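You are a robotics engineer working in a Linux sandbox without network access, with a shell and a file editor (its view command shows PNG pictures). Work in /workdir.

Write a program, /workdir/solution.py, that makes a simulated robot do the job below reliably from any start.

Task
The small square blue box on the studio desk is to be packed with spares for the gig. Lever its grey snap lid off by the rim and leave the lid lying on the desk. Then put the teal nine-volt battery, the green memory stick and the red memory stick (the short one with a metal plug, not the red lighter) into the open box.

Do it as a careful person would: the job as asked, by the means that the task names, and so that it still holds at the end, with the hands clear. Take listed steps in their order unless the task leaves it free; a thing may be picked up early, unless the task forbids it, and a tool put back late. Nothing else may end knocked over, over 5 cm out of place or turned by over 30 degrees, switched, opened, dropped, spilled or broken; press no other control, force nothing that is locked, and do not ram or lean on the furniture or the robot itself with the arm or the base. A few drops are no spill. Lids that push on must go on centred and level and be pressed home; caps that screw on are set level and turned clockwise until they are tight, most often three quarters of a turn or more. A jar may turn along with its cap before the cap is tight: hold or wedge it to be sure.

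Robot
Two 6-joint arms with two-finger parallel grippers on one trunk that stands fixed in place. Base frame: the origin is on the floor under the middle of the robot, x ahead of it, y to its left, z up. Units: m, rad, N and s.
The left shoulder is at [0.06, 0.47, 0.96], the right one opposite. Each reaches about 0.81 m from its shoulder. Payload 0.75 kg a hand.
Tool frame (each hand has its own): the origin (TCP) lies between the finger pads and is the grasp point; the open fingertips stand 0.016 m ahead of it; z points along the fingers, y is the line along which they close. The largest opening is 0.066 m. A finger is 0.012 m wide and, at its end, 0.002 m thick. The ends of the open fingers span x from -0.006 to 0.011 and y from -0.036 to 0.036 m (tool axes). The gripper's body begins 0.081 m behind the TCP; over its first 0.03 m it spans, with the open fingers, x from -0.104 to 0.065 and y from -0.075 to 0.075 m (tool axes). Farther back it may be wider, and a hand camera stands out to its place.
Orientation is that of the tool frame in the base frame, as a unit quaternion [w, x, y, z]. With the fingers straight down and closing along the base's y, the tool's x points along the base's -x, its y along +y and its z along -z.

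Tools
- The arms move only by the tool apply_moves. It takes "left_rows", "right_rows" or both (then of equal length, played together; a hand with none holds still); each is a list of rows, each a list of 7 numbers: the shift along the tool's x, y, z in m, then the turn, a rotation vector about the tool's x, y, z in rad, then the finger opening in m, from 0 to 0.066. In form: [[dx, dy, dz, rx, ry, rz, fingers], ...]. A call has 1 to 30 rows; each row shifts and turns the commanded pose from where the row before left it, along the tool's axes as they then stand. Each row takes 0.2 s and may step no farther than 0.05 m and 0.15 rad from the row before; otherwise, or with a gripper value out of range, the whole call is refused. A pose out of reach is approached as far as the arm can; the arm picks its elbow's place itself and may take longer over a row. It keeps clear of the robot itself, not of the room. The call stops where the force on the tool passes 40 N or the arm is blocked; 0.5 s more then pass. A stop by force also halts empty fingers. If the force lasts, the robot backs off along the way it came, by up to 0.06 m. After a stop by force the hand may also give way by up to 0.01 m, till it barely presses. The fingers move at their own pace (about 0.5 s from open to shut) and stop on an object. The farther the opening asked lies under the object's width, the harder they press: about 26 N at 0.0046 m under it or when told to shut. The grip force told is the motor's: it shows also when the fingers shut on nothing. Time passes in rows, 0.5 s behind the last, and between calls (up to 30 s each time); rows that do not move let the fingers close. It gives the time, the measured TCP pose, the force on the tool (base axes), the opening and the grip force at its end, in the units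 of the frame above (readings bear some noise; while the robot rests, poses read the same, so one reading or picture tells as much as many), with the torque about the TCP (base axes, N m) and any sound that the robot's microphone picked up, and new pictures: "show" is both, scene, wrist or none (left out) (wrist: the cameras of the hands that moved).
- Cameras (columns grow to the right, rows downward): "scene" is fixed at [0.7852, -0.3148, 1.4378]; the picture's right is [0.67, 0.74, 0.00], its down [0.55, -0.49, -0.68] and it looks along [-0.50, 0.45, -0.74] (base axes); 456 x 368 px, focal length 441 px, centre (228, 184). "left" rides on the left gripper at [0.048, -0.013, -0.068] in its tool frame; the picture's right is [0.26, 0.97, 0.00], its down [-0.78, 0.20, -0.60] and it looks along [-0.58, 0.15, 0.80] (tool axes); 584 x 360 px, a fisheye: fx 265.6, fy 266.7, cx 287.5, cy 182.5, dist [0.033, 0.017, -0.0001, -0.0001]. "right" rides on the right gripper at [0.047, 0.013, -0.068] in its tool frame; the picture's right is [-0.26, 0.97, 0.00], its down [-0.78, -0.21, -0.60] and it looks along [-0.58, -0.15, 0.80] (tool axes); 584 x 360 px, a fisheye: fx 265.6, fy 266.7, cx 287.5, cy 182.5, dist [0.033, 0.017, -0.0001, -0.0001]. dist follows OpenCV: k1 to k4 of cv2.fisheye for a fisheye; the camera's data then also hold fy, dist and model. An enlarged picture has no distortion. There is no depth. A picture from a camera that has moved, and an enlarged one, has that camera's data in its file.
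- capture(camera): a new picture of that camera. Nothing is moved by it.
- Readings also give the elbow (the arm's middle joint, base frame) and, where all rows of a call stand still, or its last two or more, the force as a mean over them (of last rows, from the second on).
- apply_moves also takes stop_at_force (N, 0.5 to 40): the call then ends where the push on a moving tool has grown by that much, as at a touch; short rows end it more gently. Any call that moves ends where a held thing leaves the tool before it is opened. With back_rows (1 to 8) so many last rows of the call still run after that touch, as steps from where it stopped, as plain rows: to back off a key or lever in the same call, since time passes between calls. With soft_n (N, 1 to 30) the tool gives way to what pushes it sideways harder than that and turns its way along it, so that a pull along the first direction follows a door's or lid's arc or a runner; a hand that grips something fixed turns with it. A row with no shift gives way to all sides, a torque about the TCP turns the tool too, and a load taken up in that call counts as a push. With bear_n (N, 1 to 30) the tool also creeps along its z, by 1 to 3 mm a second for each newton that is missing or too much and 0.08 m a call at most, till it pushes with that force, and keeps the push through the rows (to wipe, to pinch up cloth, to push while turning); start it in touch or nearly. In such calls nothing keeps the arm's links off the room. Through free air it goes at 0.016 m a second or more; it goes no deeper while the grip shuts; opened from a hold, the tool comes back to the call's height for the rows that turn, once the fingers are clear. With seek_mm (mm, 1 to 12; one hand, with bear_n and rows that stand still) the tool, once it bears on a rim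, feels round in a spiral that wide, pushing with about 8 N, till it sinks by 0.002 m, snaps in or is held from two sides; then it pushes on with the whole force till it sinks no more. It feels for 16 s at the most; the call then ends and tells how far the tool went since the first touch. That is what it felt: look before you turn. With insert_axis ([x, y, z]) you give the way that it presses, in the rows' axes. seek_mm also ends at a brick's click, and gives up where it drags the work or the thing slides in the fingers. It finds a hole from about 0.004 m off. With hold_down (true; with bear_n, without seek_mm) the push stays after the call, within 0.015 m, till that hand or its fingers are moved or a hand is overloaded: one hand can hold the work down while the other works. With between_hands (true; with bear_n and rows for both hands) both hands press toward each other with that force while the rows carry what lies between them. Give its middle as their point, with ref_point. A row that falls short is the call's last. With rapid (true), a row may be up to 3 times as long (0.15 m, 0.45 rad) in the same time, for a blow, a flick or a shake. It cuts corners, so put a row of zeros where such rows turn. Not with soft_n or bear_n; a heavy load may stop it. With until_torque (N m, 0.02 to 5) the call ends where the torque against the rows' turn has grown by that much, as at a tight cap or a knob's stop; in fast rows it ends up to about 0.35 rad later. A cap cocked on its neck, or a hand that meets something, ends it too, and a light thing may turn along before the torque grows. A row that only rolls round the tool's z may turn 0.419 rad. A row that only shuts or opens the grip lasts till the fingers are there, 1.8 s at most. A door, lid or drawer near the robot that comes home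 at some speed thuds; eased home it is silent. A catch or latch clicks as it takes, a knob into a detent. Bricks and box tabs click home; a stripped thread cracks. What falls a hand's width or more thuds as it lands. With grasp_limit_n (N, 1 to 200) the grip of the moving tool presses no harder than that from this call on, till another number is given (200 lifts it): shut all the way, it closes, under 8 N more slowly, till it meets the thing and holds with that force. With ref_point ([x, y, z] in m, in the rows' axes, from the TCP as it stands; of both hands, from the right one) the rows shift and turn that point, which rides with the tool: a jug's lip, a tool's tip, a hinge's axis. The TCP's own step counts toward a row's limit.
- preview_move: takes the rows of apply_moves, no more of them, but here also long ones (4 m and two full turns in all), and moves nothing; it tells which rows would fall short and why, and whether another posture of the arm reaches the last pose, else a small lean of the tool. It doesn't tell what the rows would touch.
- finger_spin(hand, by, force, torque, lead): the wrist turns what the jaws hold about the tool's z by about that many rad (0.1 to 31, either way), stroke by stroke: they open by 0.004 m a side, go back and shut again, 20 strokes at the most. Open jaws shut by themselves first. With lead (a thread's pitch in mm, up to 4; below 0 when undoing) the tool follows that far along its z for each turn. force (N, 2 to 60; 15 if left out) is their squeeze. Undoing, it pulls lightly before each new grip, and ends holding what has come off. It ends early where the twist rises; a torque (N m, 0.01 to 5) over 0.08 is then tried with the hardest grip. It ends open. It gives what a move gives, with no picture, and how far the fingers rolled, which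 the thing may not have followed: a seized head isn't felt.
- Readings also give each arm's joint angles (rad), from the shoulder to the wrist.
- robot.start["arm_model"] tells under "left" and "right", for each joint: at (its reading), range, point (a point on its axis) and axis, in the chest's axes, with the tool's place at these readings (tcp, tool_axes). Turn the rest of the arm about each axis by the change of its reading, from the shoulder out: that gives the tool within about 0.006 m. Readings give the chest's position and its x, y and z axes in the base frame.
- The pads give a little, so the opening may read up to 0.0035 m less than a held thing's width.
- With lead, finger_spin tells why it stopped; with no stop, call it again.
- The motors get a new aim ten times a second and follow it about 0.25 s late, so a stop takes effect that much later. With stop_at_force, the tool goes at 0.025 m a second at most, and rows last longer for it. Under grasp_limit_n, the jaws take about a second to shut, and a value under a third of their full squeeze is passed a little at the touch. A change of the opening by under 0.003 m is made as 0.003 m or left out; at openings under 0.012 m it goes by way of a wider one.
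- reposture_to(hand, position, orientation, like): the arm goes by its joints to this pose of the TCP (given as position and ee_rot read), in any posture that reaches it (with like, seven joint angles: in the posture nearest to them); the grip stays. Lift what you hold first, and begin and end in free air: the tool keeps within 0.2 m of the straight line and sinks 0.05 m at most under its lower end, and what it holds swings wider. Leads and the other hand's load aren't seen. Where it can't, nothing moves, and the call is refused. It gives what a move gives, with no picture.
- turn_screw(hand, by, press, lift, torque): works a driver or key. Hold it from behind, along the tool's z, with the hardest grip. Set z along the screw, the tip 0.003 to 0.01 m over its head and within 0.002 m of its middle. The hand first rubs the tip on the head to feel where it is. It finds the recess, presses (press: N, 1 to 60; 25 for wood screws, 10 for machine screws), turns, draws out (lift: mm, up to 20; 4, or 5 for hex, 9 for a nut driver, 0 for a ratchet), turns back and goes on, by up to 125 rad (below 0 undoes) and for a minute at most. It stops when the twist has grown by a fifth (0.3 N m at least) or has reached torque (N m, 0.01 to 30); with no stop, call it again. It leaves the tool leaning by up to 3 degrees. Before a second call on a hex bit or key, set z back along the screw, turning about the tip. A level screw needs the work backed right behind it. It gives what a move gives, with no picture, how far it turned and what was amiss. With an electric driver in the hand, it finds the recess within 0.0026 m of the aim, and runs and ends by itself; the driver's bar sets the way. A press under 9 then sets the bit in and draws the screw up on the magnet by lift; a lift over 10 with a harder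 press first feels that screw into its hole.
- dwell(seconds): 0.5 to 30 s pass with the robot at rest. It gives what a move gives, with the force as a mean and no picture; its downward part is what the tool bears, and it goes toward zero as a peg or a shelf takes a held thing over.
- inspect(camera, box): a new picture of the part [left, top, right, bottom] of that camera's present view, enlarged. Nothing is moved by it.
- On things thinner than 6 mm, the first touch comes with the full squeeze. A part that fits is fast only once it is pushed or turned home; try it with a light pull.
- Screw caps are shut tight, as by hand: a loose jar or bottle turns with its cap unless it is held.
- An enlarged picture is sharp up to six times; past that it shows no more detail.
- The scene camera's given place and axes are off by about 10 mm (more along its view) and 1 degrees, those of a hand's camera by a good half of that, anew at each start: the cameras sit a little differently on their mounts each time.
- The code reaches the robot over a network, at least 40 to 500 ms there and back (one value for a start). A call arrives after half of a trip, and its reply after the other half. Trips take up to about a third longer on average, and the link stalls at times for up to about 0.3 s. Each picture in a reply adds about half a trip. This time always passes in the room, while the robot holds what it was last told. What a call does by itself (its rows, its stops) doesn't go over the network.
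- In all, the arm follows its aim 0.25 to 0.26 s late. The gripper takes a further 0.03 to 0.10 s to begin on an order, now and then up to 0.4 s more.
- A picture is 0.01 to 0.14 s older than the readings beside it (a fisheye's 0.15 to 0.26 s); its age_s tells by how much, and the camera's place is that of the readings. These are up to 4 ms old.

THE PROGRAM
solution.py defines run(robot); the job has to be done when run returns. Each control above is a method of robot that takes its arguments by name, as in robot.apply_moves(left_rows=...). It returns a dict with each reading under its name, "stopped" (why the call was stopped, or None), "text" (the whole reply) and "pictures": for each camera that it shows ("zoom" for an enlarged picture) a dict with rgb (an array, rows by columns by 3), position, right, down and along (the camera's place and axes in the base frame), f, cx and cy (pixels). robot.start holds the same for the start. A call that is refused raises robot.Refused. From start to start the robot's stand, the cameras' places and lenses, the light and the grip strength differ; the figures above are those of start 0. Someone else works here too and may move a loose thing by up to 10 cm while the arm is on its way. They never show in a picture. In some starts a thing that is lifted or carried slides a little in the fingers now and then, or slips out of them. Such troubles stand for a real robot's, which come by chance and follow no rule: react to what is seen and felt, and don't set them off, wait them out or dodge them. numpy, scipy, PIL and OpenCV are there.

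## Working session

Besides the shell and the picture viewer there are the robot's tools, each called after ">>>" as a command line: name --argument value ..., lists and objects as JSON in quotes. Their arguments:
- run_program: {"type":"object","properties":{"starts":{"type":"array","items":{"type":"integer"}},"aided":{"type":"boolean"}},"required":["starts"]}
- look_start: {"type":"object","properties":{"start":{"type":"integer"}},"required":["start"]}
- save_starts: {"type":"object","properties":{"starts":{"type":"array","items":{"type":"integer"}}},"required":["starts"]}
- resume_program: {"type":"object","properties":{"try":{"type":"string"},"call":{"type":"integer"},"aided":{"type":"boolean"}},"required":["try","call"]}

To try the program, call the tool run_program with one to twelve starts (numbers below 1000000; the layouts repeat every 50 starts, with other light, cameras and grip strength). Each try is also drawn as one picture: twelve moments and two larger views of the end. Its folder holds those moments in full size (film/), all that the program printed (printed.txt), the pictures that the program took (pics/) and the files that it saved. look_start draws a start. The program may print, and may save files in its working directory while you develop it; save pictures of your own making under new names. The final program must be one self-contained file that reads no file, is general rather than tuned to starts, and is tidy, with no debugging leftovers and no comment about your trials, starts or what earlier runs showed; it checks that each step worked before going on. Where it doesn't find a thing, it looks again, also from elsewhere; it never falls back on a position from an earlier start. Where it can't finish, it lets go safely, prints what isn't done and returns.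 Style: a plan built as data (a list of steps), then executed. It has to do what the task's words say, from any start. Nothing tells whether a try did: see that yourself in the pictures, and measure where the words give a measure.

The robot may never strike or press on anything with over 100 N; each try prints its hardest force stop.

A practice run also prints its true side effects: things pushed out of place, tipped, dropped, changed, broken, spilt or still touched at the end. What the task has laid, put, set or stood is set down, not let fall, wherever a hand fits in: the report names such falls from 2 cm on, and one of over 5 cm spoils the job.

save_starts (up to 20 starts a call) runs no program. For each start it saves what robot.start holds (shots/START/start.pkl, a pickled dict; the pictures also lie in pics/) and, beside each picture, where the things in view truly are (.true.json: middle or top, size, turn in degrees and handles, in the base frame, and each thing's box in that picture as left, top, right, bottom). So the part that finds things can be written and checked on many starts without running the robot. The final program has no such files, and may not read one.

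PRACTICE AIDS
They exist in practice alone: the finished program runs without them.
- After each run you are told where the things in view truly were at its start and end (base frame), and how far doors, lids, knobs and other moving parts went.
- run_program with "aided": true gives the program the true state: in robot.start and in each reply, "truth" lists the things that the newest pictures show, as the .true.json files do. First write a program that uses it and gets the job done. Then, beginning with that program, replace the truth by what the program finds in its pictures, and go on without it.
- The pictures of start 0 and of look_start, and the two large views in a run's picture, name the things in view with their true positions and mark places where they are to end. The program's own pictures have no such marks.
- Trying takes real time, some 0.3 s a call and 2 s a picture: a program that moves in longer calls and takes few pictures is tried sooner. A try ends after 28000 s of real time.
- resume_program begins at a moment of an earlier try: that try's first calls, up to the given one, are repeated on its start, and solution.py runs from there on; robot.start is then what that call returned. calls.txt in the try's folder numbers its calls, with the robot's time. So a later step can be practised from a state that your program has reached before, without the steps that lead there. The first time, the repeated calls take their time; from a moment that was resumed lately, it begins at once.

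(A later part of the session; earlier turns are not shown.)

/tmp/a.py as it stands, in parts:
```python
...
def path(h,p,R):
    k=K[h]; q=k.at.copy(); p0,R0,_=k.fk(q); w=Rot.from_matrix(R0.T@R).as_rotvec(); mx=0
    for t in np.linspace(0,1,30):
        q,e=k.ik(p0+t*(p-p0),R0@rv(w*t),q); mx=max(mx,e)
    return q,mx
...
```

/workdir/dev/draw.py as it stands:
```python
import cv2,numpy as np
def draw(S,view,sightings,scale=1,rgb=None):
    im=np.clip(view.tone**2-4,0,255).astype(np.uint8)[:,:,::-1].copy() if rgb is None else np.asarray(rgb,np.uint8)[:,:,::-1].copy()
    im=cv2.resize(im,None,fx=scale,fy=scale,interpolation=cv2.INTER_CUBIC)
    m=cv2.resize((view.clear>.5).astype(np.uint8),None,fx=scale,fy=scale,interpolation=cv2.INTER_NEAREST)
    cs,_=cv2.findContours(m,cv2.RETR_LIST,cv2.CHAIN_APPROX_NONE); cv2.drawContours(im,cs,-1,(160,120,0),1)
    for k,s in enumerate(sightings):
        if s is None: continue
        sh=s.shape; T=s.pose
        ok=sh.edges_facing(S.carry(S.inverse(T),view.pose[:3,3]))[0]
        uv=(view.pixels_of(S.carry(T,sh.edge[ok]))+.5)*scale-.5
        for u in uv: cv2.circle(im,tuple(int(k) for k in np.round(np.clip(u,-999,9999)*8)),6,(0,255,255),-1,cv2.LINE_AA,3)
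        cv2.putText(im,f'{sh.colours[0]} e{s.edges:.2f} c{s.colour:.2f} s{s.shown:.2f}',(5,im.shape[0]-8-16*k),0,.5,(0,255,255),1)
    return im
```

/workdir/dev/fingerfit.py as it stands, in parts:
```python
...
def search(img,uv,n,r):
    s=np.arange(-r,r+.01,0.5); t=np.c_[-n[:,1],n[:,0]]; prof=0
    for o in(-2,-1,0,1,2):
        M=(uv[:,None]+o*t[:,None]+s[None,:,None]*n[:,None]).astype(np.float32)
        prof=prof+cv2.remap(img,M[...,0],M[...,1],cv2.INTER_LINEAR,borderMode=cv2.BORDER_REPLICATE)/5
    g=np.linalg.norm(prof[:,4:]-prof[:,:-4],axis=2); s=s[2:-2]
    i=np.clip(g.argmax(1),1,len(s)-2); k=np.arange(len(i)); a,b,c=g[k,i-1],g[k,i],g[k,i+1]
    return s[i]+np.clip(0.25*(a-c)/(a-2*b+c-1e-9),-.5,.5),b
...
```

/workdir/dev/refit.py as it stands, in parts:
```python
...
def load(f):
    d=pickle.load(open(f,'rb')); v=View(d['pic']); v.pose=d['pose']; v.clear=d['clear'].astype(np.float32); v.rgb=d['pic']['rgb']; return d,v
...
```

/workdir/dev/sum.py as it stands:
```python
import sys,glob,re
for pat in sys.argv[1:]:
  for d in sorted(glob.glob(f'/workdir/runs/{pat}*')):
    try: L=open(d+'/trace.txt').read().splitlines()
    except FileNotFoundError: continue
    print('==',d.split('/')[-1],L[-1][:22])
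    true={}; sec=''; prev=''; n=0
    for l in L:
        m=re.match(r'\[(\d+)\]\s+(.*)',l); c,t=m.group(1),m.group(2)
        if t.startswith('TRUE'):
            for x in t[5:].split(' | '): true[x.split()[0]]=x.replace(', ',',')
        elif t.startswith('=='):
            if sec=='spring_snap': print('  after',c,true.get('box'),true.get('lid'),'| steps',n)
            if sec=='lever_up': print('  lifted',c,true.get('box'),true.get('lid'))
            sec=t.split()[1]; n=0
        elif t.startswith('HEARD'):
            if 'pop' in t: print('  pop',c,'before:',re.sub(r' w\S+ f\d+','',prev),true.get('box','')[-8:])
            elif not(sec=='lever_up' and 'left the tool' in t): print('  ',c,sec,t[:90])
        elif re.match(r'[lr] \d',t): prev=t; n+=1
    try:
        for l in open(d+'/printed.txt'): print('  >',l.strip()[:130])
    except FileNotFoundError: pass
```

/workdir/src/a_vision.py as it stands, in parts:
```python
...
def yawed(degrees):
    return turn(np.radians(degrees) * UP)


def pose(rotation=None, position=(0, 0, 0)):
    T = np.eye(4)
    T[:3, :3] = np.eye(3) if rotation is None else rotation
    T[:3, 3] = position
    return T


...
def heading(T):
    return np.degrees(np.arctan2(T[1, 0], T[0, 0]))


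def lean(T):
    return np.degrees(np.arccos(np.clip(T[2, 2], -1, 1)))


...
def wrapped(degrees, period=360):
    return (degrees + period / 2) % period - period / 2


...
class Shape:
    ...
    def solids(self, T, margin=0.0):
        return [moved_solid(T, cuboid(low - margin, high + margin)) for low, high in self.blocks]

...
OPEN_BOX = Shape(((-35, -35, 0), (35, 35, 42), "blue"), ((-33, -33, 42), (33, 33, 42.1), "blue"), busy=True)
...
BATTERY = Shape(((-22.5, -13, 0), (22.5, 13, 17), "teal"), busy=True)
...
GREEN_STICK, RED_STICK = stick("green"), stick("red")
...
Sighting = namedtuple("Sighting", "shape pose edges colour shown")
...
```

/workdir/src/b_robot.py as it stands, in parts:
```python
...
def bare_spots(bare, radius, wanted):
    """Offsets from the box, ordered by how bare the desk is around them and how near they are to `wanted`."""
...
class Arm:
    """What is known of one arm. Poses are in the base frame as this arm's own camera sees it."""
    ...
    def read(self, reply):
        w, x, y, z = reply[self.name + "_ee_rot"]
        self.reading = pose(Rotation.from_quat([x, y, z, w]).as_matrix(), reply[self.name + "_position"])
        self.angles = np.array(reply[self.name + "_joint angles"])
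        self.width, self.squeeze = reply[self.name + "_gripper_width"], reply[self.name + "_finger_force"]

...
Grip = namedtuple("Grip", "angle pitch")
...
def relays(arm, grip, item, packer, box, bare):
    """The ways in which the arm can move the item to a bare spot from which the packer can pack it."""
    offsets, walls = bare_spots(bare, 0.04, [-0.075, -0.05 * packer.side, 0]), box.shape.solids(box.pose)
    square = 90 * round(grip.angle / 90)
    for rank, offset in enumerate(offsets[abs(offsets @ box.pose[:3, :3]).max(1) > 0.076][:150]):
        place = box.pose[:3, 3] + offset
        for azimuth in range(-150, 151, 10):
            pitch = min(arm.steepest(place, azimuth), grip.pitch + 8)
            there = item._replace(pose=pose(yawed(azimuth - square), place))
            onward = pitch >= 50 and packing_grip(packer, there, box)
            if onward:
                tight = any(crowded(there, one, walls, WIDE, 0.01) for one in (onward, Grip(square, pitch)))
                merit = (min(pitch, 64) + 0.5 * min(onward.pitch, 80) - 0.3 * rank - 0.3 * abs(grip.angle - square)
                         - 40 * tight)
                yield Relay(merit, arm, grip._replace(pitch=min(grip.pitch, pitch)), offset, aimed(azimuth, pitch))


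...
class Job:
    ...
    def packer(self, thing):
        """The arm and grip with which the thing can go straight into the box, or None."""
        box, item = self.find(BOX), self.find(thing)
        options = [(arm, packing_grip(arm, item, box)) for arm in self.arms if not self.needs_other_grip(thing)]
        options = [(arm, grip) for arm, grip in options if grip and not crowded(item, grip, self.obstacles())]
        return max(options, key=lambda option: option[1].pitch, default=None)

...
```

```bash
cd /workdir && cat dev/relay.py; cat dev/hook.py; python3 dev/relay.py 078 079 2>&1 | tail -n 80
```

```text
import glob,re,sys
for d in sorted(sum((glob.glob(f'/workdir/runs/{a}_*') for a in sys.argv[1:]),[])):
    box=None; last=None; out=[]; mode=None
    for l in open(d+'/trace.txt'):
        if 'TRUE' in l:
            for n,x,y,z,w in re.findall(r'(\w+) \[(\d+), (-?\d+), (\d+)\] y(-?\d+)',l):
                if n=='box': box=(int(x),int(y))
                elif n!='lid': last=(n[0],int(x),int(y),int(w))
        elif '== pass_over' in l: mode='r'
        elif '== lower_into' in l: mode=None
        elif '== let_go' in l and mode: out.append(f'{l.split()[-1][0]}{last[0]}({last[1]-box[0]},{last[2]-box[1]},{(last[3]+90+90)%180-90})'); mode=None
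    if out: print(d[-11:],box,*out)


# ======== development hook
import sys as _sys, pickle as _pk, time as _tm
_sys.path.insert(0,'/workdir/dev')
from draw import draw as _draw
np.set_printoptions(precision=1,suppress=True,linewidth=200)
class _NS: pass
_S=_NS(); _S.carry=carry; _S.inverse=inverse
_log=open('trace.txt','w'); _st=dict(n=0,k=0,truth='')
def _p(*a): print(f"[{_st['n']}]",*a,file=_log,flush=True)
def _i(v): return ','.join(f'{k*1e3:.0f}' for k in v)
class _Robot:
    def __init__(s,r): s.r=r; s.start=r.start; s.Refused=r.Refused
    def __getattr__(s,name):
        def f(**kw):
            r=getattr(s.r,name)(**kw); _st['n']+=1
            _st['F']={a:r.get(a+'_ft_force') for a in('left','right')}
            if r.get('heard') or r.get('stopped'): _p('   HEARD',r.get('heard'),r.get('stopped'))
            if r.get('truth'):
                ts=[f"{t['name'].split()[-1]} {np.round(np.array(t['centre'])*1e3).astype(int).tolist()} y{t['yaw']:.0f} t{t['tilt']}" for t in r['truth'] if t['name'][:4] in('ear ','nine','memo')]
                new=[t for t in ts if t not in _st['truth']]
                if new: _p('      TRUE',' | '.join(new)); _st['truth']=ts
            return r
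        return f
def _wrap(name):
    f=getattr(Job,name)
    def g(self,*a,**k):
        _p('==',name,*[getattr(x,'name',x if isinstance(x,Grip) else '') for x in a]); return f(self,*a,**k)
    setattr(Job,name,g)
for _n in 'ease_off survey close_in spring_snap slide_lid lift_off_lip lever_up lay_lid pick let_go pass_over lower_into_box look_into_box recover'.split():
    if hasattr(Job,_n): _wrap(_n)
_drive=Job.drive
def _d(self,commands,*a,**k):
    r={}
    try: r=_drive(self,commands,*a,**k); return r
    except Setback as e: _p('   STOP',e); raise
    finally: _p('  ',' '.join(f"{x.name[0]} {_i(x.reading[:3,3])} lag {_i((x.reading-x.command)[:3,3])} w{x.width*1e3:.1f} f{x.squeeze:.0f} F{np.linalg.norm(_st['F'][x.name]):.0f}" for x in commands))
Job.drive=_d
_go=Job.go
def _g(self,goals,*a,**k):
    r=_go(self,goals,*a,**k)
    _p('      err',*[_i((x.tool-g)[:3,3]) for x,g in goals.items()])
    return r
Job.go=_g
_bs=best_sighting
def best_sighting(view,shape,guesses,spread):
    s=_bs(view,shape,guesses,spread); _st['k']+=1
    name=[k for k,v in globals().items() if v is shape][0]
    tag=f"v{_st['n']:03d}_{_st['k']:03d}_{name}"
    if s is not None:
        _p(f"      {tag} {'near' if spread is NEAR else 'hand' if spread is IN_HAND else 'inbox' if spread is IN_BOX else 'wide'} e{s.edges:.2f} c{s.colour:.2f} s{s.shown:.2f} at {_i(s.pose[:3,3])} yaw{heading(s.pose):.0f} lean{lean(s.pose):.0f} d {_i((s.pose-guesses[0])[:3,3])}")
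    cv2.imwrite(tag+'.jpg',_draw(_S,view,[s],1,view.rgb),[cv2.IMWRITE_JPEG_QUALITY,88])
    _pk.dump(dict(pic=view.pic,pose=view.pose,clear=view.clear>.5,shape=name,guesses=guesses,spread=tuple(spread),got=s and s[1:]),open(tag+'.pkl','wb'))
    return s
_vi=View.__init__
def _v(self,picture): _vi(self,picture); self.rgb=picture['rgb']; self.pic=picture
View.__init__=_v
_fm=fit_mount
def fit_mount(shots,nominal):
    T,q=_fm(shots,nominal); _p('   mount',(T-nominal)[:3,3]*1e3,round(q,2)); return T,q
_bd=bare_desk
def bare_desk(s):
    b=_bd(s); _st['k']+=1
    ims=[np.clip(v.sample(np.asarray(v.rgb,np.float32),v.pixels_of(x.pose[:3,3]+DESK_PATCH))*v.sample(v.clear,v.pixels_of(x.pose[:3,3]+DESK_PATCH))[...,None],0,255).astype(np.uint8)[:,:,::-1] for v,x in s]
    cv2.imwrite(f"bare{_st['n']:03d}.png",np.hstack([cv2.cvtColor((b*255).astype(np.uint8),cv2.COLOR_GRAY2BGR)]+ims)); return b
_sl=Job.slide_lid
def _s(self,wedge,pusher):
    fix=lambda x:(x.pose,x.edges)
    _pk.dump(dict(n=_st['n'],arms=[(a.command,a.opening,a.mount,a.level) for a in self.arms],desk=self.desk,boxes=[wedge.box.pose,pusher.box.pose],rot=pusher.rotation),open(f"state{_st['n']:03d}.pkl",'wb'))
    return _sl(self,wedge,pusher)
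Job.slide_lid=_s
_run=run
def run(robot):
    pics=robot.start.get('pictures') or {}; robot.start['pictures']=pics
    for c in('left','right'):
        if c not in pics: pics[c]=robot.capture(camera=c)['pictures'][c]
    t=_tm.process_time(); _run(_Robot(robot)); _p('cpu',_tm.process_time()-t)
78_start101 (492, 130) rb(-69,-57,43) rs(-79,-52,23) rs(-73,-53,43)
78_start103 (446, 125) rb(-76,-55,23) rs(-69,-46,23) ls(-66,-56,33)
78_start105 (441, 72) rb(-80,-55,-6) rs(-77,-50,-6) rs(-74,-53,-6)
78_start107 (489, 131) rb(-75,-68,31) rs(-71,-77,19) rs(-70,-71,31)
78_start109 (437, 133) rb(-78,-67,10) rs(-78,-67,10) rs(-78,-66,20)
78_start112 (486, 74) rb(-78,-47,-13) rs(-79,-49,-4) rs(-78,-49,-2)
78_start118 (493, 82) rb(-75,-50,0) rs(-79,-52,-1) rs(-77,-50,0)
78_start125 (495, 125) rb(-89,-42,43) rs(-86,-52,33) rs(-72,-48,52)
78_start130 (498, 131) rb(-74,-50,58) rs(-68,-45,37) rs(-73,-51,57)
79_start213 (487, 129) rb(-86,-51,38) rb(-87,-42,47) rs(-86,-44,18) rs(-77,-52,37)
79_start215 (443, 125) rb(-78,-53,19) rs(-80,-53,19) ls(-71,-54,31)
79_start217 (444, 73) rb(-83,-47,-10) rs(-76,-53,-11) rs(-77,-56,-10)
79_start219 (486, 127) rb(-69,-67,35) rs(-66,-67,26) rs(-67,-70,34)
79_start221 (440, 127) rb(-89,-46,24) rs(-84,-42,24) ls(-76,-45,34)
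79_start223 (434, 73) rb(-68,-61,1) rs(-69,-73,-20) rs(-72,-10,10)
79_start224 (490, 83) rb(-85,-52,1) rs(-85,-55,0) rs(-85,-55,0)
```

```bash
cd /workdir && ls runs/079_start223*/bare*.png runs/079_start219*/bare*.png runs/078_start107*/bare*.png; python3 - <<'E'
import cv2,glob,numpy as np
fs=[]
for r in ['079_start223','079_start219','078_start107','078_start109','079_start217','079_start224','078_start125','079_start221']:
    f=sorted(glob.glob(f'/workdir/runs/{r}*/bare*.png'))
    fs+= [f[2] if len(f)>2 else f[-1], f[3] if len(f)>3 else f[-1]]
ims=[]
for f in fs:
    im=cv2.imread(f)
    if im.shape[1]<483: im=np.hstack([im,np.zeros((161,483-im.shape[1],3),np.uint8)])
    ims.append(im)
rows=[np.hstack(ims[i:i+2]) for i in range(0,len(ims),2)]
cv2.imwrite('/workdir/viz/t.png',cv2.resize(np.vstack(rows),None,fx=1.3,fy=1.3))
E
```

```text
runs/078_start107/bare011.png
runs/078_start107/bare041.png
runs/078_start107/bare044.png
runs/078_start107/bare088.png
runs/078_start107/bare123.png
runs/079_start219/bare009.png
runs/079_start219/bare039.png
runs/079_start219/bare042.png
runs/079_start219/bare113.png
runs/079_start219/bare158.png
runs/079_start223/bare009.png
runs/079_start223/bare039.png
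runs/079_start223/bare043.png
runs/079_start223/bare122.png
runs/079_start223/bare170.png
runs/079_start223/bare203.png
runs/079_start223/bare254.png
runs/079_start223/bare262.png
```

View /workdir/viz/t.png

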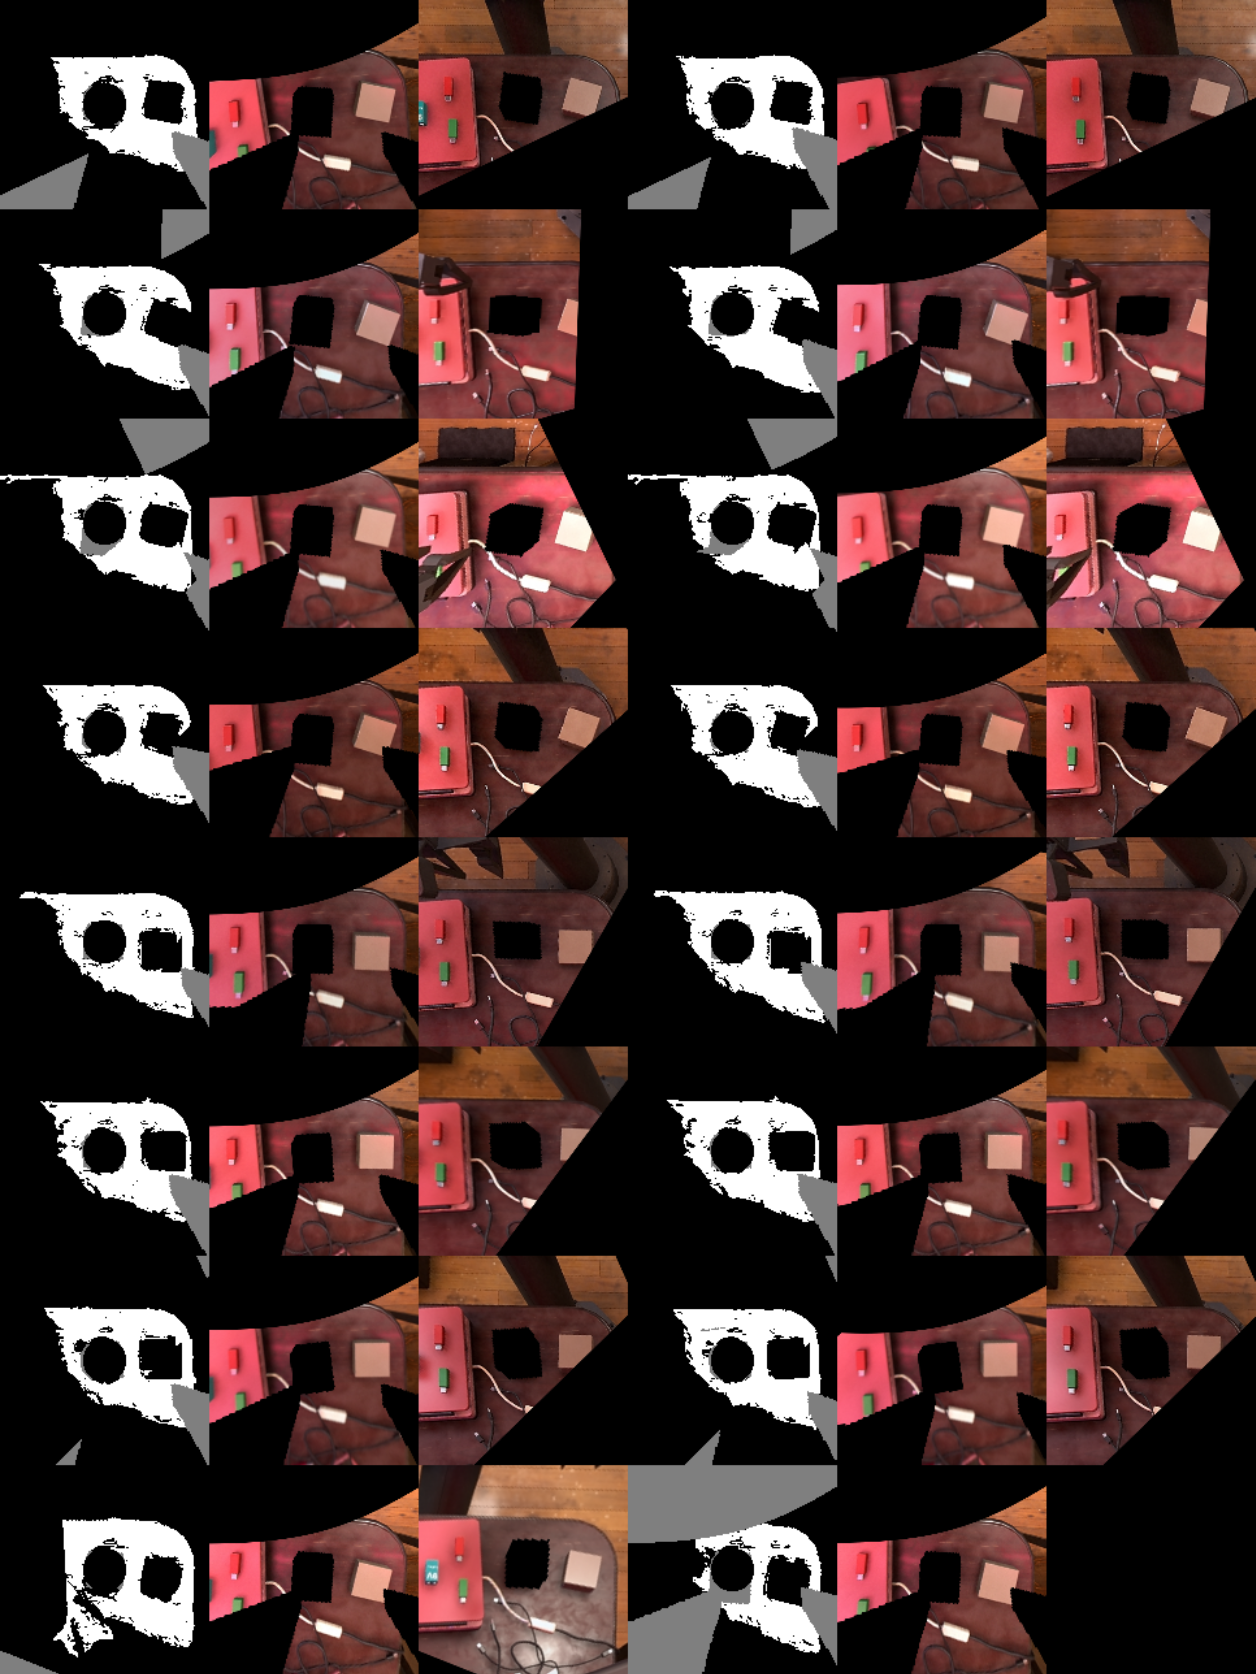

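```bash
cd /workdir && for r in 078_start107 078_start109 079_start219 079_start223 079_start224 079_start217; do echo == $r; grep -n -B14 "== let_go right" runs/$r*/trace.txt | grep -e OPEN_BOX -e " r " -e "TRUE" | head -n 9 | cut -c1-170; grep "OPEN_BOX" runs/$r*/trace.txt | sed -n 3,6p | cut -c1-150; done
```

```text
== 078_start107
145-[53]       TRUE battery [532, -90, 818] y-90 t0
146-[53]    r 534,-92,831 lag -6,-2,-24 w25.0 f33 F10
148-[54]       TRUE battery [413, 61, 814] y-59 t2
149-[54]    r 415,58,829 lag 1,-1,3 w25.0 f33 F28
152-[54]       v054_040_OPEN_BOX near e0.84 c0.90 s0.14 at 494,126,745 yaw-9 lean2 d 5,-6,0
153-[55]       TRUE battery [413, 62, 770] y-59 t2
154-[55]    r 415,58,785 lag 1,3,8 w25.0 f33 F6
156-[56]       TRUE battery [413, 63, 759] y-59 t2
157-[56]    r 416,60,774 lag 1,4,11 w25.0 f33 F19
[40]       v040_023_OPEN_BOX near e0.81 c0.88 s1.00 at 507,130,752 yaw-5 lean5 d 18,1,7
[41]       v041_024_OPEN_BOX near e0.80 c0.63 s1.00 at 490,114,740 yaw-8 lean1 d 1,-16,-5
[41]       v041_026_OPEN_BOX wide e0.80 c0.63 s1.00 at 490,114,740 yaw-8 lean1 d 10,-10,-5
[42]       v042_028_OPEN_BOX near e0.88 c0.88 s0.97 at 489,129,746 yaw-5 lean2 d 1,-2,0
== 078_start109
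149-[57]       TRUE battery [370, 62, 826] y-81 t2
150-[57]    r 368,57,837 lag 4,-4,4 w25.2 f33 F18
153-[57]       v057_039_OPEN_BOX near e0.91 c0.98 s0.80 at 429,130,746 yaw-6 lean5 d -11,-2,-1
154-[58]       TRUE battery [359, 61, 772] y-80 t1
155-[58]    r 356,57,783 lag 5,0,7 w25.2 f33 F5
157-[59]       TRUE battery [358, 63, 759] y-80 t1
158-[59]    r 356,58,770 lag 5,1,6 w25.2 f33 F6
160-[60]       TRUE battery [359, 65, 759] y-80 t1
161-[60]    r 357,61,770 lag 3,-1,6 w25.2 f33 F26
[39]       v039_020_OPEN_BOX near e0.95 c0.90 s1.00 at 448,140,750 yaw-5 lean2 d 6,12,-2
[40]       v040_021_OPEN_BOX near e0.92 c0.76 s1.00 at 429,138,735 yaw-7 lean2 d -11,3,-14
[41]       v041_023_OPEN_BOX near e0.88 c0.83 s0.91 at 440,135,748 yaw-5 lean0 d -0,0,-0
[46]       v046_030_OPEN_BOX near e0.95 c0.88 s1.00 at 441,139,746 yaw-5 lean2 d 0,4,-2
== 079_start219
138-[51]       TRUE battery [529, -95, 817] y-90 t5
139-[51]    r 521,-96,826 lag -6,-7,-28 w25.1 f22 F10
141-[52]       TRUE battery [418, 60, 821] y-56 t5
142-[52]    r 411,59,833 lag -1,-5,2 w25.1 f22 F23
145-[52]       v052_035_OPEN_BOX near e0.80 c0.86 s0.14 at 481,129,757 yaw-11 lean4 d -9,-9,12
146-[53]       TRUE battery [417, 63, 773] y-55 t5
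147-[53]    r 411,62,785 lag -2,-0,5 w25.1 f22 F5
149-[54]       TRUE battery [418, 63, 760] y-55 t5
150-[54]    r 412,62,773 lag -2,-0,7 w25.1 f22 F9
[38]       v038_020_OPEN_BOX near e0.96 c0.96 s1.00 at 485,155,742 yaw-6 lean5 d -8,27,-14
[39]       v039_021_OPEN_BOX near e0.87 c0.94 s1.00 at 486,127,743 yaw-5 lean3 d -3,-10,-1
[40]       v040_023_OPEN_BOX near e0.85 c0.94 s1.00 at 487,138,744 yaw-6 lean0 d -2,0,-0
[41]       v041_026_OPEN_BOX near e0.93 c0.97 s1.00 at 490,138,745 yaw-6 lean0 d 2,-1,1
== 079_start223
140-[52]       TRUE battery [481, -141, 817] y-90 t0
141-[52]    r 481,-138,830 lag -7,-3,-19 w24.8 f33 F10
143-[53]       TRUE battery [372, 13, 816] y-90 t2
144-[53]    r 371,17,832 lag 1,-0,5 w24.8 f33 F30
147-[53]       v053_039_OPEN_BOX near e1.00 c0.80 s0.21 at 438,79,752 yaw-9 lean0 d -5,-9,8
148-[54]       TRUE battery [370, 13, 772] y-90 t1
149-[54]    r 369,16,788 lag 0,3,8 w24.8 f33 F9
151-[55]       TRUE battery [369, 12, 759] y-89 t2
152-[55]    r 368,16,775 lag -2,1,9 w24.8 f33 F26
[10]       v010_014_OPEN_BOX wide e0.20 c0.42 s1.00 at 467,67,738 yaw-47 lean5 d 29,6,-10
[38]       v038_022_OPEN_BOX near e0.93 c0.93 s1.00 at 446,102,744 yaw-4 lean4 d -8,22,-14
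[39]       v039_023_OPEN_BOX near e0.81 c0.95 s1.00 at 445,72,744 yaw-8 lean1 d 4,-14,-0
[40]       v040_025_OPEN_BOX near e0.87 c0.88 s1.00 at 444,90,746 yaw-4 lean0 d 3,3,1
== 079_start224
141-[52]       v052_034_OPEN_BOX near e0.85 c0.95 s0.44 at 494,66,742 yaw3 lean3 d 3,-11,-8
142-[53]       TRUE battery [405, 19, 775] y-90 t0
143-[53]    r 409,6,783 lag -1,1,6 w25.1 f25 F8
145-[54]       TRUE battery [406, 22, 761] y-90 t1
146-[54]    r 410,9,770 lag -2,-2,3 w25.1 f25 F14
148-[55]       TRUE battery [407, 24, 759] y-90 t1
149-[55]    r 411,12,768 lag -1,-2,4 w25.1 f24 F23
151-[56]       TRUE battery [409, 28, 759] y-89 t2
152-[56]    r 413,15,768 lag 1,0,11 w25.1 f25 F14
[38]       v038_020_OPEN_BOX near e0.94 c0.93 s1.00 at 492,71,750 yaw4 lean1 d -4,-11,-1
[39]       v039_021_OPEN_BOX near e0.79 c0.97 s1.00 at 495,88,750 yaw2 lean1 d 4,12,1
[40]       v040_023_OPEN_BOX near e0.91 c0.84 s0.94 at 491,75,749 yaw4 lean0 d -0,-1,-0
[41]       v041_025_OPEN_BOX near e0.97 c0.93 s1.00 at 490,75,749 yaw4 lean1 d -2,-1,0
== 079_start217
131-[50]       TRUE battery [482, -140, 816] y-90 t0
132-[50]    r 485,-145,826 lag -6,-3,-21 w24.8 f33 F9
134-[51]       TRUE battery [359, 29, 817] y-99 t1
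135-[51]    r 364,23,828 lag -1,-1,1 w24.8 f33 F27
138-[51]       v051_034_OPEN_BOX near e1.00 c0.79 s0.29 at 447,66,751 yaw92 lean2 d 2,-10,6
139-[52]       TRUE battery [358, 27, 770] y-100 t1
140-[52]    r 363,21,782 lag -2,3,7 w24.8 f33 F7
142-[53]       TRUE battery [361, 29, 759] y-100 t1
143-[53]    r 367,23,770 lag -1,2,9 w24.8 f33 F20
[37]       v037_020_OPEN_BOX near e0.96 c0.95 s1.00 at 446,84,745 yaw89 lean2 d 10,7,-3
[38]       v038_021_OPEN_BOX near e0.76 c0.95 s1.00 at 432,56,736 yaw89 lean9 d -13,-21,-9
[39]       v039_023_OPEN_BOX near e0.89 c0.91 s1.00 at 443,77,745 yaw90 lean0 d -2,1,0
[40]       v040_025_OPEN_BOX near e0.95 c0.95 s1.00 at 446,76,745 yaw90 lean0 d 1,-1,-0
```

```bash
cd /workdir && ls shots | head -n 5; ls dev; cat > dev/relay_off.py <<'E'
import sys,pickle,glob,re,cv2,numpy as np,time
sys.path.insert(0,'/workdir')
src=open('/workdir/src/a_vision.py').read()+open('/workdir/src/b_robot.py').read()
exec(src)
start=pickle.load(open(sorted(glob.glob('/workdir/shots/*/start.pkl'))[0],'rb'))
L,R=Arm('left',start),Arm('right',start)
for d in sorted(sum((glob.glob(f'/workdir/runs/{a}*') for a in sys.argv[1:]),[])):
    lines=open(d+'/trace.txt').read().split('\n'); out=[]
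    for i,l in enumerate(lines):
        m=re.match(r'\[(\d+)\] == pass_over (\w+)',l)
        if not m: continue
        box=None
        for k in lines[i:i+30]:
            q=re.search(r'OPEN_BOX near e(\S+) c(\S+) s(\S+) at (\d+),(-?\d+),(\d+) yaw(-?\d+)',k)
            if q and box is None: box=Sighting(OPEN_BOX,pose(yawed(int(q[7])),np.array([int(q[4]),int(q[5]),int(q[6])])/1000),1,1,1)
            p=re.match(r'\[(\d+)\] == pick (\w+) .*angle=(-?\d+), pitch=(\d+)',k)
            if p: break
        if not p or not box: continue
        f=[f for f in sorted(glob.glob(d+'/bare*.png')) if int(m[1])<=int(f[-7:-4])<=int(p[1])]
        if not f: continue
        bare=cv2.imread(f[-1],0)[:,:161]/255.
        shape={'battery':BATTERY,'green':GREEN_STICK,'red':RED_STICK}[m[2]]
        item=Sighting(shape,pose(None,box.pose[:3,3]+[0.04,-0.2,0.033]),1,1,1)
        arm=L if p[2]=='left' else R
        t=time.time()
        opts=[o for packer in (L,R) for o in relays(arm,Grip(int(p[3]),int(p[4])),item,packer,box,bare)]
        if not opts: out.append('NONE'); continue
        o=max(opts,key=lambda o:o.merit)
        az=np.degrees(np.arctan2(o.rotation[1,2],o.rotation[0,2])) if o.rotation[2,2]>-0.9999 else heading(pose(o.rotation))+180
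        out.append(f"{arm.name[0]}{m[2][0]}({o.offset[0]*1e3:.0f},{o.offset[1]*1e3:.0f} az{az:.0f} p{np.degrees(np.arcsin(-o.rotation[2,2])):.0f} m{o.merit:.0f})")
    if out: print(d[-11:],np.round(box.pose[:2,3]*1e3),round(wrapped(heading(box.pose),90)),*out,f'{time.time()-t:.1f}s',flush=True)
E
python3 dev/relay_off.py 078 079
```

```text
0
1
10
11
12
__pycache__
b_refit.py
b_robot_052.py
b_robot_059.py
b_robot_066.py
b_robot_072.py
b_robot_074.py
b_robot_075.py
b_robot_076.py
bench.py
boxvis.py
cam.py
crops.py
depth_test.py
depth_test2.py
draw.py
exp.py
fingerfit.py
from_bear.py
from_pop.py
hook.py
kin.py
lab.py
lag.py
lag2.py
montage.py
one.py
pop.sh
pops.py
refit.py
relay.py
solution_026.py
stats.py
sum.py
t_bias.py
t_box.py
t_cal.py
t_close.py
t_inbox.py
t_kp.py
t_lever.py
t_plan.py
t_scene.py
tile.py
tr.sh
vis.py
78_start101 [506. 138.] 5 rb(-84,-60 az60 p62 m100) rg(-78,-54 az40 p54 m90) rr(-84,-60 az60 p64 m102) 0.4s
78_start103 [452. 126.] 2 rb(-78,-54 az20 p66 m104) rg(-78,-48 az20 p62 m100) lr(-78,-54 az-150 p64 m104) 0.9s
78_start105 [447.  69.] 2 rb(-78,-54 az-10 p76 m104) rg(-78,-48 az-10 p76 m104) rr(-78,-54 az-20 p64 m104) 0.6s
78_start107 [496. 132.] -5 rb(-72,-72 az30 p64 m104) rg(-72,-72 az20 p60 m96) rr(-72,-72 az30 p64 m104) 0.4s
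78_start109 [443. 138.] -4 rb(-72,-72 az20 p68 m104) lg(-72,-72 az-150 p64 m100) rg(-72,-72 az20 p68 m104) rr(-72,-72 az20 p68 m104) 0.5s
78_start112 [485.  65.] 3 rb(-78,-54 az-10 p66 m104) rg(-78,-54 az-10 p64 m101) rr(-78,-54 az-10 p66 m104) 0.5s
78_start118 [491.  83.] 4 rb(-78,-72 az0 p72 m104) rg(-78,-54 az0 p64 m104) rr(-78,-54 az0 p64 m104) 0.5s
78_start125 [492. 128.] 7 rb(-84,-48 az40 p64 m104) rg(-78,-54 az10 p60 m95) rg(-78,-54 az20 p64 m104) rr(-78,-54 az40 p64 m104) 0.4s
78_start130 [497. 147.] 4 rb(-84,-48 az60 p62 m101) rg(-78,-42 az50 p56 m91) lr(-78,-42 az-140 p64 m102) rr(-84,-48 az50 p60 m98) 0.3s
79_start213 [489. 133.] -7 rb(-84,-48 az40 p64 m104) rb(-84,-30 az40 p64 m104) rg(-84,-48 az10 p56 m91) rr(-84,-48 az50 p64 m104) 0.3s
79_start215 [443. 114.] 1 rb(-78,-54 az20 p66 m104) rg(-78,-54 az20 p64 m102) lr(-78,-54 az-150 p66 m104) 0.9s
79_start217 [448.  77.] 0 rb(-78,-54 az-10 p74 m104) rg(-78,-54 az-10 p68 m104) rr(-78,-54 az-10 p72 m104) 0.6s
79_start219 [495. 139.] -5 rb(-72,-72 az30 p64 m104) rg(-66,-72 az20 p56 m89) rr(-66,-72 az40 p64 m104) 0.4s
79_start221 [443. 128.] -3 rb(-84,-48 az20 p68 m104) rg(-84,-42 az20 p62 m102) lr(-84,-42 az-150 p68 m104) 1.1s
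79_start223 [439.  91.] -3 rb(-84,-48 az0 p72 m104) rg(-72,-78 az-20 p72 m104) lg(-84,-30 az240 p90 m102) lg(-84,-30 az240 p90 m103) lg(-84,-30 az240 p90 m102) rr(-78,-24 az10 p64 m104) 0.5s
79_start224 [489.  76.] 4 rb(-78,-54 az0 p68 m104) rg(-78,-54 az0 p66 m104) rr(-78,-54 az0 p68 m104) 0.6s
```

```bash
cd /workdir && cp src/b_robot.py dev/b_robot_079.py && python3 - <<'E'
p='/workdir/src/b_robot.py'
s=open(p).read()
s=s.replace("""    offsets, walls = bare_spots(bare, 0.04, [-0.075, -0.05 * packer.side, 0]), box.shape.solids(box.pose)
    square = 90 * round(grip.angle / 90)
    for rank, offset in enumerate(offsets[abs(offsets @ box.pose[:3, :3]).max(1) > 0.076][:150]):
""","""    offsets, walls = bare_spots(bare, 0.04, [-0.078, -0.045 * packer.side, 0]), box.shape.solids(box.pose)
    from_walls = np.linalg.norm(np.maximum(abs(offsets @ box.pose[:3, :3]) - box.shape.size / 2, 0), axis=1)
    square = 90 * round(grip.angle / 90)
    for rank, offset in enumerate(offsets[from_walls > 0.04][:150]):
""")
open(p,'w').write(s)
E
python3 dev/relay_off.py 078 079
```

```text
78_start101 [506. 138.] 5 rb(-84,-60 az60 p62 m99) rg(-84,-48 az40 p54 m90) rr(-84,-60 az60 p64 m102) 0.4s
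78_start103 [452. 126.] 2 rb(-78,-48 az20 p64 m104) rg(-78,-48 az20 p62 m100) lr(-78,-48 az-150 p64 m104) 1.0s
78_start105 [447.  69.] 2 rb(-72,-54 az-10 p72 m104) rg(-72,-54 az-10 p76 m104) rr(-72,-48 az-10 p72 m104) 0.7s
78_start107 [496. 132.] -5 rb(-72,-54 az50 p64 m104) rg(-72,-54 az40 p60 m96) rr(-72,-60 az40 p64 m104) 0.4s
78_start109 [443. 138.] -4 rb(-72,-54 az30 p66 m104) lg(-72,-54 az-150 p64 m100) rg(-72,-54 az30 p66 m104) rr(-72,-54 az30 p66 m104) 0.5s
78_start112 [485.  65.] 3 rb(-78,-48 az0 p70 m104) rg(-72,-60 az-10 p64 m101) rr(-72,-60 az-10 p68 m104) 0.6s
78_start118 [491.  83.] 4 rb(-84,-48 az10 p68 m104) rg(-78,-54 az0 p64 m104) rr(-78,-48 az10 p68 m104) 0.5s
78_start125 [492. 128.] 7 rb(-84,-48 az40 p64 m104) rg(-78,-48 az20 p60 m95) rg(-78,-48 az30 p66 m104) rr(-78,-48 az50 p64 m104) 0.5s
78_start130 [497. 147.] 4 rb(-84,-48 az60 p62 m100) rg(-78,-42 az50 p56 m91) lr(-78,-42 az-140 p64 m102) rr(-84,-48 az50 p60 m98) 0.3s
79_start213 [489. 133.] -7 rb(-72,-54 az40 p64 m104) rb(-84,-30 az40 p64 m104) rg(-72,-54 az10 p56 m91) rr(-72,-54 az50 p64 m104) 0.4s
79_start215 [443. 114.] 1 rb(-78,-48 az20 p64 m104) rg(-78,-48 az20 p64 m102) lr(-78,-48 az-150 p66 m104) 1.0s
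79_start217 [448.  77.] 0 rb(-72,-54 az-10 p72 m104) rg(-78,-48 az0 p72 m104) rr(-78,-48 az-10 p68 m104) 0.6s
79_start219 [495. 139.] -5 rb(-72,-60 az50 p64 m104) rg(-72,-54 az30 p56 m89) rr(-66,-66 az50 p64 m103) 0.4s
79_start221 [443. 128.] -3 rb(-78,-48 az20 p66 m104) rg(-78,-48 az20 p62 m102) lr(-78,-48 az-150 p68 m104) 1.0s
79_start223 [439.  91.] -3 rb(-72,-54 az0 p72 m104) rg(-72,-60 az0 p74 m104) lg(-84,-30 az240 p90 m102) lg(-84,-30 az240 p90 m103) lg(-84,-30 az240 p90 m102) rr(-78,-24 az10 p64 m104) 0.5s
79_start224 [489.  76.] 4 rb(-78,-48 az0 p64 m104) rg(-78,-48 az0 p64 m104) rr(-78,-54 az0 p68 m104) 0.6s
```

```bash
cd /workdir && python3 - <<'E'
import glob,re,numpy as np
for d in sorted(sum((glob.glob(f'/workdir/runs/{a}_*') for a in ('074','075','076','078','079')),[])):
    box=None; out=[]; item=None; arm=None
    try: lines=open(d+'/trace.txt').read().split('\n')
    except: continue
    for l in lines:
        if 'TRUE' in l:
            for n,x,y,z,w in re.findall(r'(\w+) \[(\d+), (-?\d+), (\d+)\] y(-?\d+)',l):
                if n=='box': box=np.array([int(x),int(y)]); by=int(w)
                elif n!='lid': item=np.array([int(x),int(y)])
        m=re.match(r'\[\d+\]\s+([lr]) (\d+),(-?\d+),(\d+) lag \S+ w\S+ f(\d+)',l)
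        if m: arm=m[1]; held=int(m[5])>10
        m=re.search(r'(GREEN_STICK|RED_STICK|BATTERY) hand .* at (\d+),(-?\d+)',l)
        if m: off=np.array([int(m[2]),int(m[3])])-item
        q=re.search(r'OPEN_BOX near e(\S+) c(\S+) s(\S+) at (\d+),(-?\d+),(\d+) yaw(-?\d+) lean(\d+) d (\S+)',l)
        if q and box is not None and float(q[3])<0.31:
            e=np.array([int(q[4]),int(q[5])])-box
            out.append(f"{arm}{'H' if held else ''} e{q[1]} c{q[2]} s{q[3]} err{e.tolist()}"+(f" net{(e-off).tolist()}" if held else '')+f" dyaw{(int(q[7])-by+45)%90-45}")
    for o in out: print(d[-12:],o)
E
```

```text
/076_start50 l e0.75 c0.97 s0.30 err[-3, 14] dyaw4
/076_start57 rH e0.83 c0.74 s0.21 err[0, -11] net[-4, -8] dyaw-3
/076_start62 l e0.87 c0.94 s0.30 err[-2, -7] dyaw2
/076_start68 lH e0.90 c0.93 s0.30 err[1, 0] net[-1, -1] dyaw-3
/076_start68 lH e0.93 c0.87 s0.27 err[3, 1] net[1, 0] dyaw-3
/076_start80 rH e0.76 c0.94 s0.15 err[-4, 4] net[-4, -4] dyaw2
/076_start80 rH e0.89 c0.80 s0.27 err[-2, 14] net[0, 5] dyaw4
/076_start80 rH e0.86 c0.93 s0.16 err[-1, 10] net[-2, 3] dyaw2
078_start101 rH e0.74 c0.86 s0.30 err[86, 97] net[88, 91] dyaw9
078_start101 rH e0.57 c0.88 s0.30 err[41, 41] net[42, 35] dyaw7
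078_start103 rH e0.97 c0.94 s0.14 err[-4, -7] net[-4, -9] dyaw-5
078_start103 rH e0.94 c0.97 s0.29 err[2, 1] net[2, -1] dyaw-4
078_start103 lH e0.59 c0.14 s0.28 err[5, -44] net[6, -45] dyaw-6
078_start103 l e0.64 c0.59 s0.01 err[9, 2] dyaw-2
078_start103 l e1.00 c0.28 s0.04 err[4, -10] dyaw-3
078_start105 lH e0.91 c0.81 s0.28 err[3, -2] net[2, 1] dyaw0
078_start105 l e0.78 c0.87 s0.28 err[0, -2] dyaw0
078_start105 l e0.88 c0.77 s0.23 err[2, -1] dyaw0
078_start107 rH e0.84 c0.90 s0.14 err[6, -5] net[1, -3] dyaw-1
078_start125 rH e0.82 c0.49 s0.15 err[68, 30] net[65, 31] dyaw-5
078_start125 rH e1.00 c0.75 s0.08 err[6, -5] net[2, -4] dyaw-2
078_start125 rH e0.54 c0.79 s0.08 err[-10, -6] net[-12, -5] dyaw-3
078_start130 rH e0.93 c0.69 s0.03 err[5, 11] net[7, 4] dyaw4
078_start130 lH e0.97 c0.79 s0.29 err[4, 5] net[1, -2] dyaw-4
078_start130 rH e0.92 c0.95 s0.28 err[0, 13] net[3, 5] dyaw4
078_start130 rH e0.96 c0.82 s0.18 err[0, 8] net[1, 0] dyaw5
078_start130 l e1.00 c0.93 s0.30 err[4, 6] dyaw-5
079_start213 rH e0.90 c0.50 s0.18 err[54, 45] net[54, 41] dyaw3
079_start213 l e1.00 c0.73 s0.14 err[-9, -9] dyaw1
079_start213 l e0.07 c0.19 s0.04 err[-24, -18] dyaw2
079_start213 rH e0.84 c0.90 s0.19 err[0, 7] net[0, 3] dyaw1
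079_start213 l e1.00 c0.84 s0.30 err[-8, -8] dyaw1
079_start213 l e0.33 c0.77 s0.11 err[-1, -17] dyaw-12
079_start213 lH e0.93 c0.87 s0.27 err[-6, -8] net[-5, -6] dyaw1
079_start213 rH e0.58 c0.57 s0.15 err[-8, 6] net[-7, 1] dyaw-13
079_start215 rH e1.00 c0.80 s0.25 err[11, 15] net[8, 12] dyaw1
079_start215 lH e0.35 c0.46 s0.04 err[-8, -3] net[-7, -3] dyaw-3
079_start215 l e1.00 c0.42 s0.04 err[0, -2] dyaw-2
079_start217 rH e1.00 c0.79 s0.29 err[3, -10] net[-4, -4] dyaw1
079_start219 rH e0.80 c0.86 s0.14 err[-6, -1] net[-5, -3] dyaw-6
079_start221 rH e0.90 c0.70 s0.15 err[2, -9] net[-1, -5] dyaw-5
079_start221 lH e0.17 c0.15 s0.25 err[2, -37] net[2, -37] dyaw-8
079_start221 l e1.00 c0.53 s0.08 err[7, -11] dyaw-4
079_start222 rH e1.00 c0.88 s0.29 err[3, 0] net[1, 2] dyaw2
079_start223 rH e1.00 c0.80 s0.21 err[1, 6] net[1, 2] dyaw-1
079_start223 l e0.98 c0.55 s0.16 err[7, 14] dyaw4
079_start223 l e0.89 c0.70 s0.17 err[19, 16] dyaw5
079_start223 l e0.81 c0.81 s0.13 err[8, 13] dyaw1
079_start223 l e0.76 c0.81 s0.22 err[1, 15] dyaw5
079_start223 l e1.00 c0.69 s0.20 err[-1, 15] dyaw4
079_start223 l e0.85 c0.90 s0.23 err[22, 16] dyaw5
079_start223 rH e0.86 c0.96 s0.26 err[-2, 6] net[-2, 2] dyaw0
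```

```bash
cd /workdir && python3 - <<'E'
import glob,re,numpy as np
for d in sorted(sum((glob.glob(f'/workdir/runs/{a}_*') for a in ('076','078','079')),[])):
    lines=open(d+'/trace.txt').read().split('\n'); stage=None; prev=None
    for i,l in enumerate(lines):
        if '== ' in l and 'ease' not in l: stage=l.split('== ')[1][:60]
        if re.match(r'\[\d+\]\s+[lr] \d',l): prev=l
        if 'STOP' in l and 'left the tool' not in l:
            nxt=next(k for k in lines[i:] if re.match(r'\[\d+\]\s+[lr] \d',k))
            print(d[-12:],stage,'|',re.sub(r'\s+',' ',prev)[:50],'->',re.sub(r'\s+',' ',nxt)[:44],'|',l.split('STOP')[1][28:60])
E
python3 dev/sum.py 078 079 | cut -c1-260 | head -n 70
```

```text
079_start223 pick left battery Grip(angle=180, pitch=88) | [83] l 373,12,776 lag -1,-4,5 w47.9 f0 F5 -> [84] l 374,12,773 lag 0,0,0 w46.5 f0 F8 | ): the force on the tool passed 
079_start223 pick left green memory stick Grip(angle=0, pitch=88) | [166] l 368,11,772 lag 2,-2,8 w30.1 f0 F8 -> [167] l 372,7,765 lag 0,0,0 w29.4 f0 F3 | ): the force on the tool passed 
079_start223 pick left green memory stick Grip(angle=0, pitch=88) | [192] l 380,8,771 lag 0,-1,5 w30.1 f0 F26 -> [193] l 382,6,767 lag 0,0,0 w29.0 f0 F5 | ): the force on the tool passed 
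079_start223 pick left green memory stick Grip(angle=270, pitch=88) | [207] l 374,5,770 lag 1,-3,6 w64.0 f0 F6 -> [208] l 376,3,766 lag 0,0,0 w63.7 f0 F3 | ): the force on the tool passed 
079_start223 pick left green memory stick Grip(angle=270, pitch=90) | [258] l 375,4,770 lag 3,-4,7 w64.0 f0 F10 -> [259] l 375,3,765 lag 0,0,0 w63.3 f0 F7 | ): the force on the tool passed 
== 078_start101 [165] cpu 29.609614223
  pop 24 before: l 481,159,806 lag -1,13,-23 F14 r 488,93,822 lag 13,-10,-0 F25  y-89 t3
  after 24 box [493,128,771] y-89 t0 lid [493,137,803] y-91 t0 | steps 11
  lifted 30 box [492,127,771] y-92 t0 lid [492,144,850] y-127 t39
  > Done.
== 078_start103 [153] cpu 26.968538304
  pop 22 before: l 435,161,811 lag -2,9,-11 F9 r 443,85,821 lag 4,-10,-12 F13  y-90 t2
  after 22 box [440,125,771] y-88 t0 lid [442,138,805] y-91 t3 | steps 9
  lifted 28 box [444,124,771] y-86 t0 lid [447,129,850] y-91 t32
  > Done.
== 078_start104 [100] cpu 15.764684414
  pop 24 before: l 430,61,805 lag 2,11,-14 F9 r 467,-21,838 lag 0,-8,-6 F20  y-88 t4
  after 24 box [442,22,771] y-87 t0 lid [443,38,806] y-89 t3 | steps 11
  lifted 29 box [442,22,771] y-86 t0 lid [444,26,848] y-90 t31
  > Done.
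== 078_start105 [164] cpu 28.023167041
  pop 24 before: l 436,113,810 lag -1,11,-14 F9 r 453,38,830 lag 3,-7,4 F26  y-89 t8
  after 24 box [440,74,771] y-89 t0 lid [439,90,806] y-89 t3 | steps 11
  lifted 29 box [441,71,771] y-88 t0 lid [443,78,846] y-90 t33
  > Done.
== 078_start107 [160] cpu 29.293578312
  pop 26 before: l 490,166,807 lag 0,12,-19 F12 r 489,88,820 lag 8,-12,-7 F21  y-90 t6
  after 26 box [491,122,771] y-88 t0 lid [491,144,807] y-94 t4 | steps 11
  lifted 31 box [488,131,771] y-98 t0 lid [493,139,845] y-115 t40
  > put the red memory stick into the box: the red memory stick has moved
  > Done.
== 078_start109 [169] cpu 33.156498935
  pop 25 before: l 442,165,813 lag -1,13,-19 F15 r 452,78,834 lag 8,-12,-4 F17  y-87 t8
  after 25 box [441,122,771] y-87 t0 lid [436,143,806] y-100 t10 | steps 12
  lifted 30 box [437,132,771] y-97 t0 lid [441,139,846] y-119 t40
  > put the green memory stick into the box: the green memory stick has moved
  > Done.
== 078_start112 [154] cpu 25.025719958
  pop 23 before: l 491,118,809 lag -1,10,-15 F11 r 483,44,819 lag 1,-8,-11 F11  y-91 t3
  after 23 box [488,73,771] y-89 t0 lid [489,90,806] y-94 t5 | steps 10
  lifted 28 box [491,72,771] y-89 t0 lid [494,79,844] y-93 t33
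  > put the battery into the box: the battery is not seen in the box
  > Done.
== 078_start118 [160] cpu 25.917578366
  pop 24 before: l 497,116,817 lag -0,10,-15 F10 r 490,38,819 lag 4,-13,-29 F10  y-91 t2
  after 24 box [491,77,771] y-90 t0 lid [491,83,804] y-92 t1 | steps 11
  lifted 30 box [493,84,771] y-84 t0 lid [498,88,850] y-93 t40
  > Done.
== 078_start125 [161] cpu 25.799521073
  pop 22 before: l 507,177,819 lag -6,10,-19 F11 r 489,90,820 lag 3,-8,-3 F29  y-89 t6
  after 22 box [491,125,771] y-90 t0 lid [491,139,803] y-94 t0 | steps 9
  lifted 28 box [496,127,771] y-85 t0 lid [500,132,845] y-90 t33
  > put the green memory stick into the box: the green memory stick has moved
  > Done.
== 078_start130 [179] cpu 29.845782257
  pop 24 before: l 484,164,813 lag -3,12,-18 F12 r 484,96,820 lag 11,-12,-3 F29  y-88 t1
  after 24 box [492,124,771] y-87 t0 lid [495,141,806] y-91 t4 | steps 11
  lifted 29 box [498,134,771] y-83 t0 lid [502,140,847] y-91 t40
  > put the red memory stick into the box: the fingers missed the red memory stick
  > Done.
== 079_start213 [193] cpu 29.064157753
  pop 34 before: l 505,172,822 lag 0,11,-11 F9 r 485,89,824 lag 6,-14,-30 F13  y-93 t4
  after 34 box [488,122,771] y-90 t0 lid [488,140,806] y-95 t5 | steps 21
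  lifted 39 box [488,130,771] y-98 t0 lid [491,137,844] y-108 t40
  > put the battery into the box: the battery has moved
  > Done.
== 079_start214 [104] cpu 21.778001104
  pop 29 before: l 394,114,815 lag 0,7,-9 F11 r 401,33,825 lag -3,-11,-27 F12  y-90 t3
  after 29 box [388,74,771] y-89 t0 lid [389,85,804] y-90 t1 | steps 10
  lifted 35 box [388,70,771] y-90 t0 lid [392,74,848] y-91 t28
  > Done.
== 079_start215 [156] cpu 25.015776344
  pop 22 before: l 445,165,815 lag 0,8,-9 F12 r 436,88,818 lag 2,-13,-29 F10  y-91 t0
  after 22 box [438,124,771] y-90 t0 lid [438,138,804] y-94 t1 | steps 9
  lifted 28 box [442,125,771] y-88 t0 lid [445,129,853] y-92 t31
```

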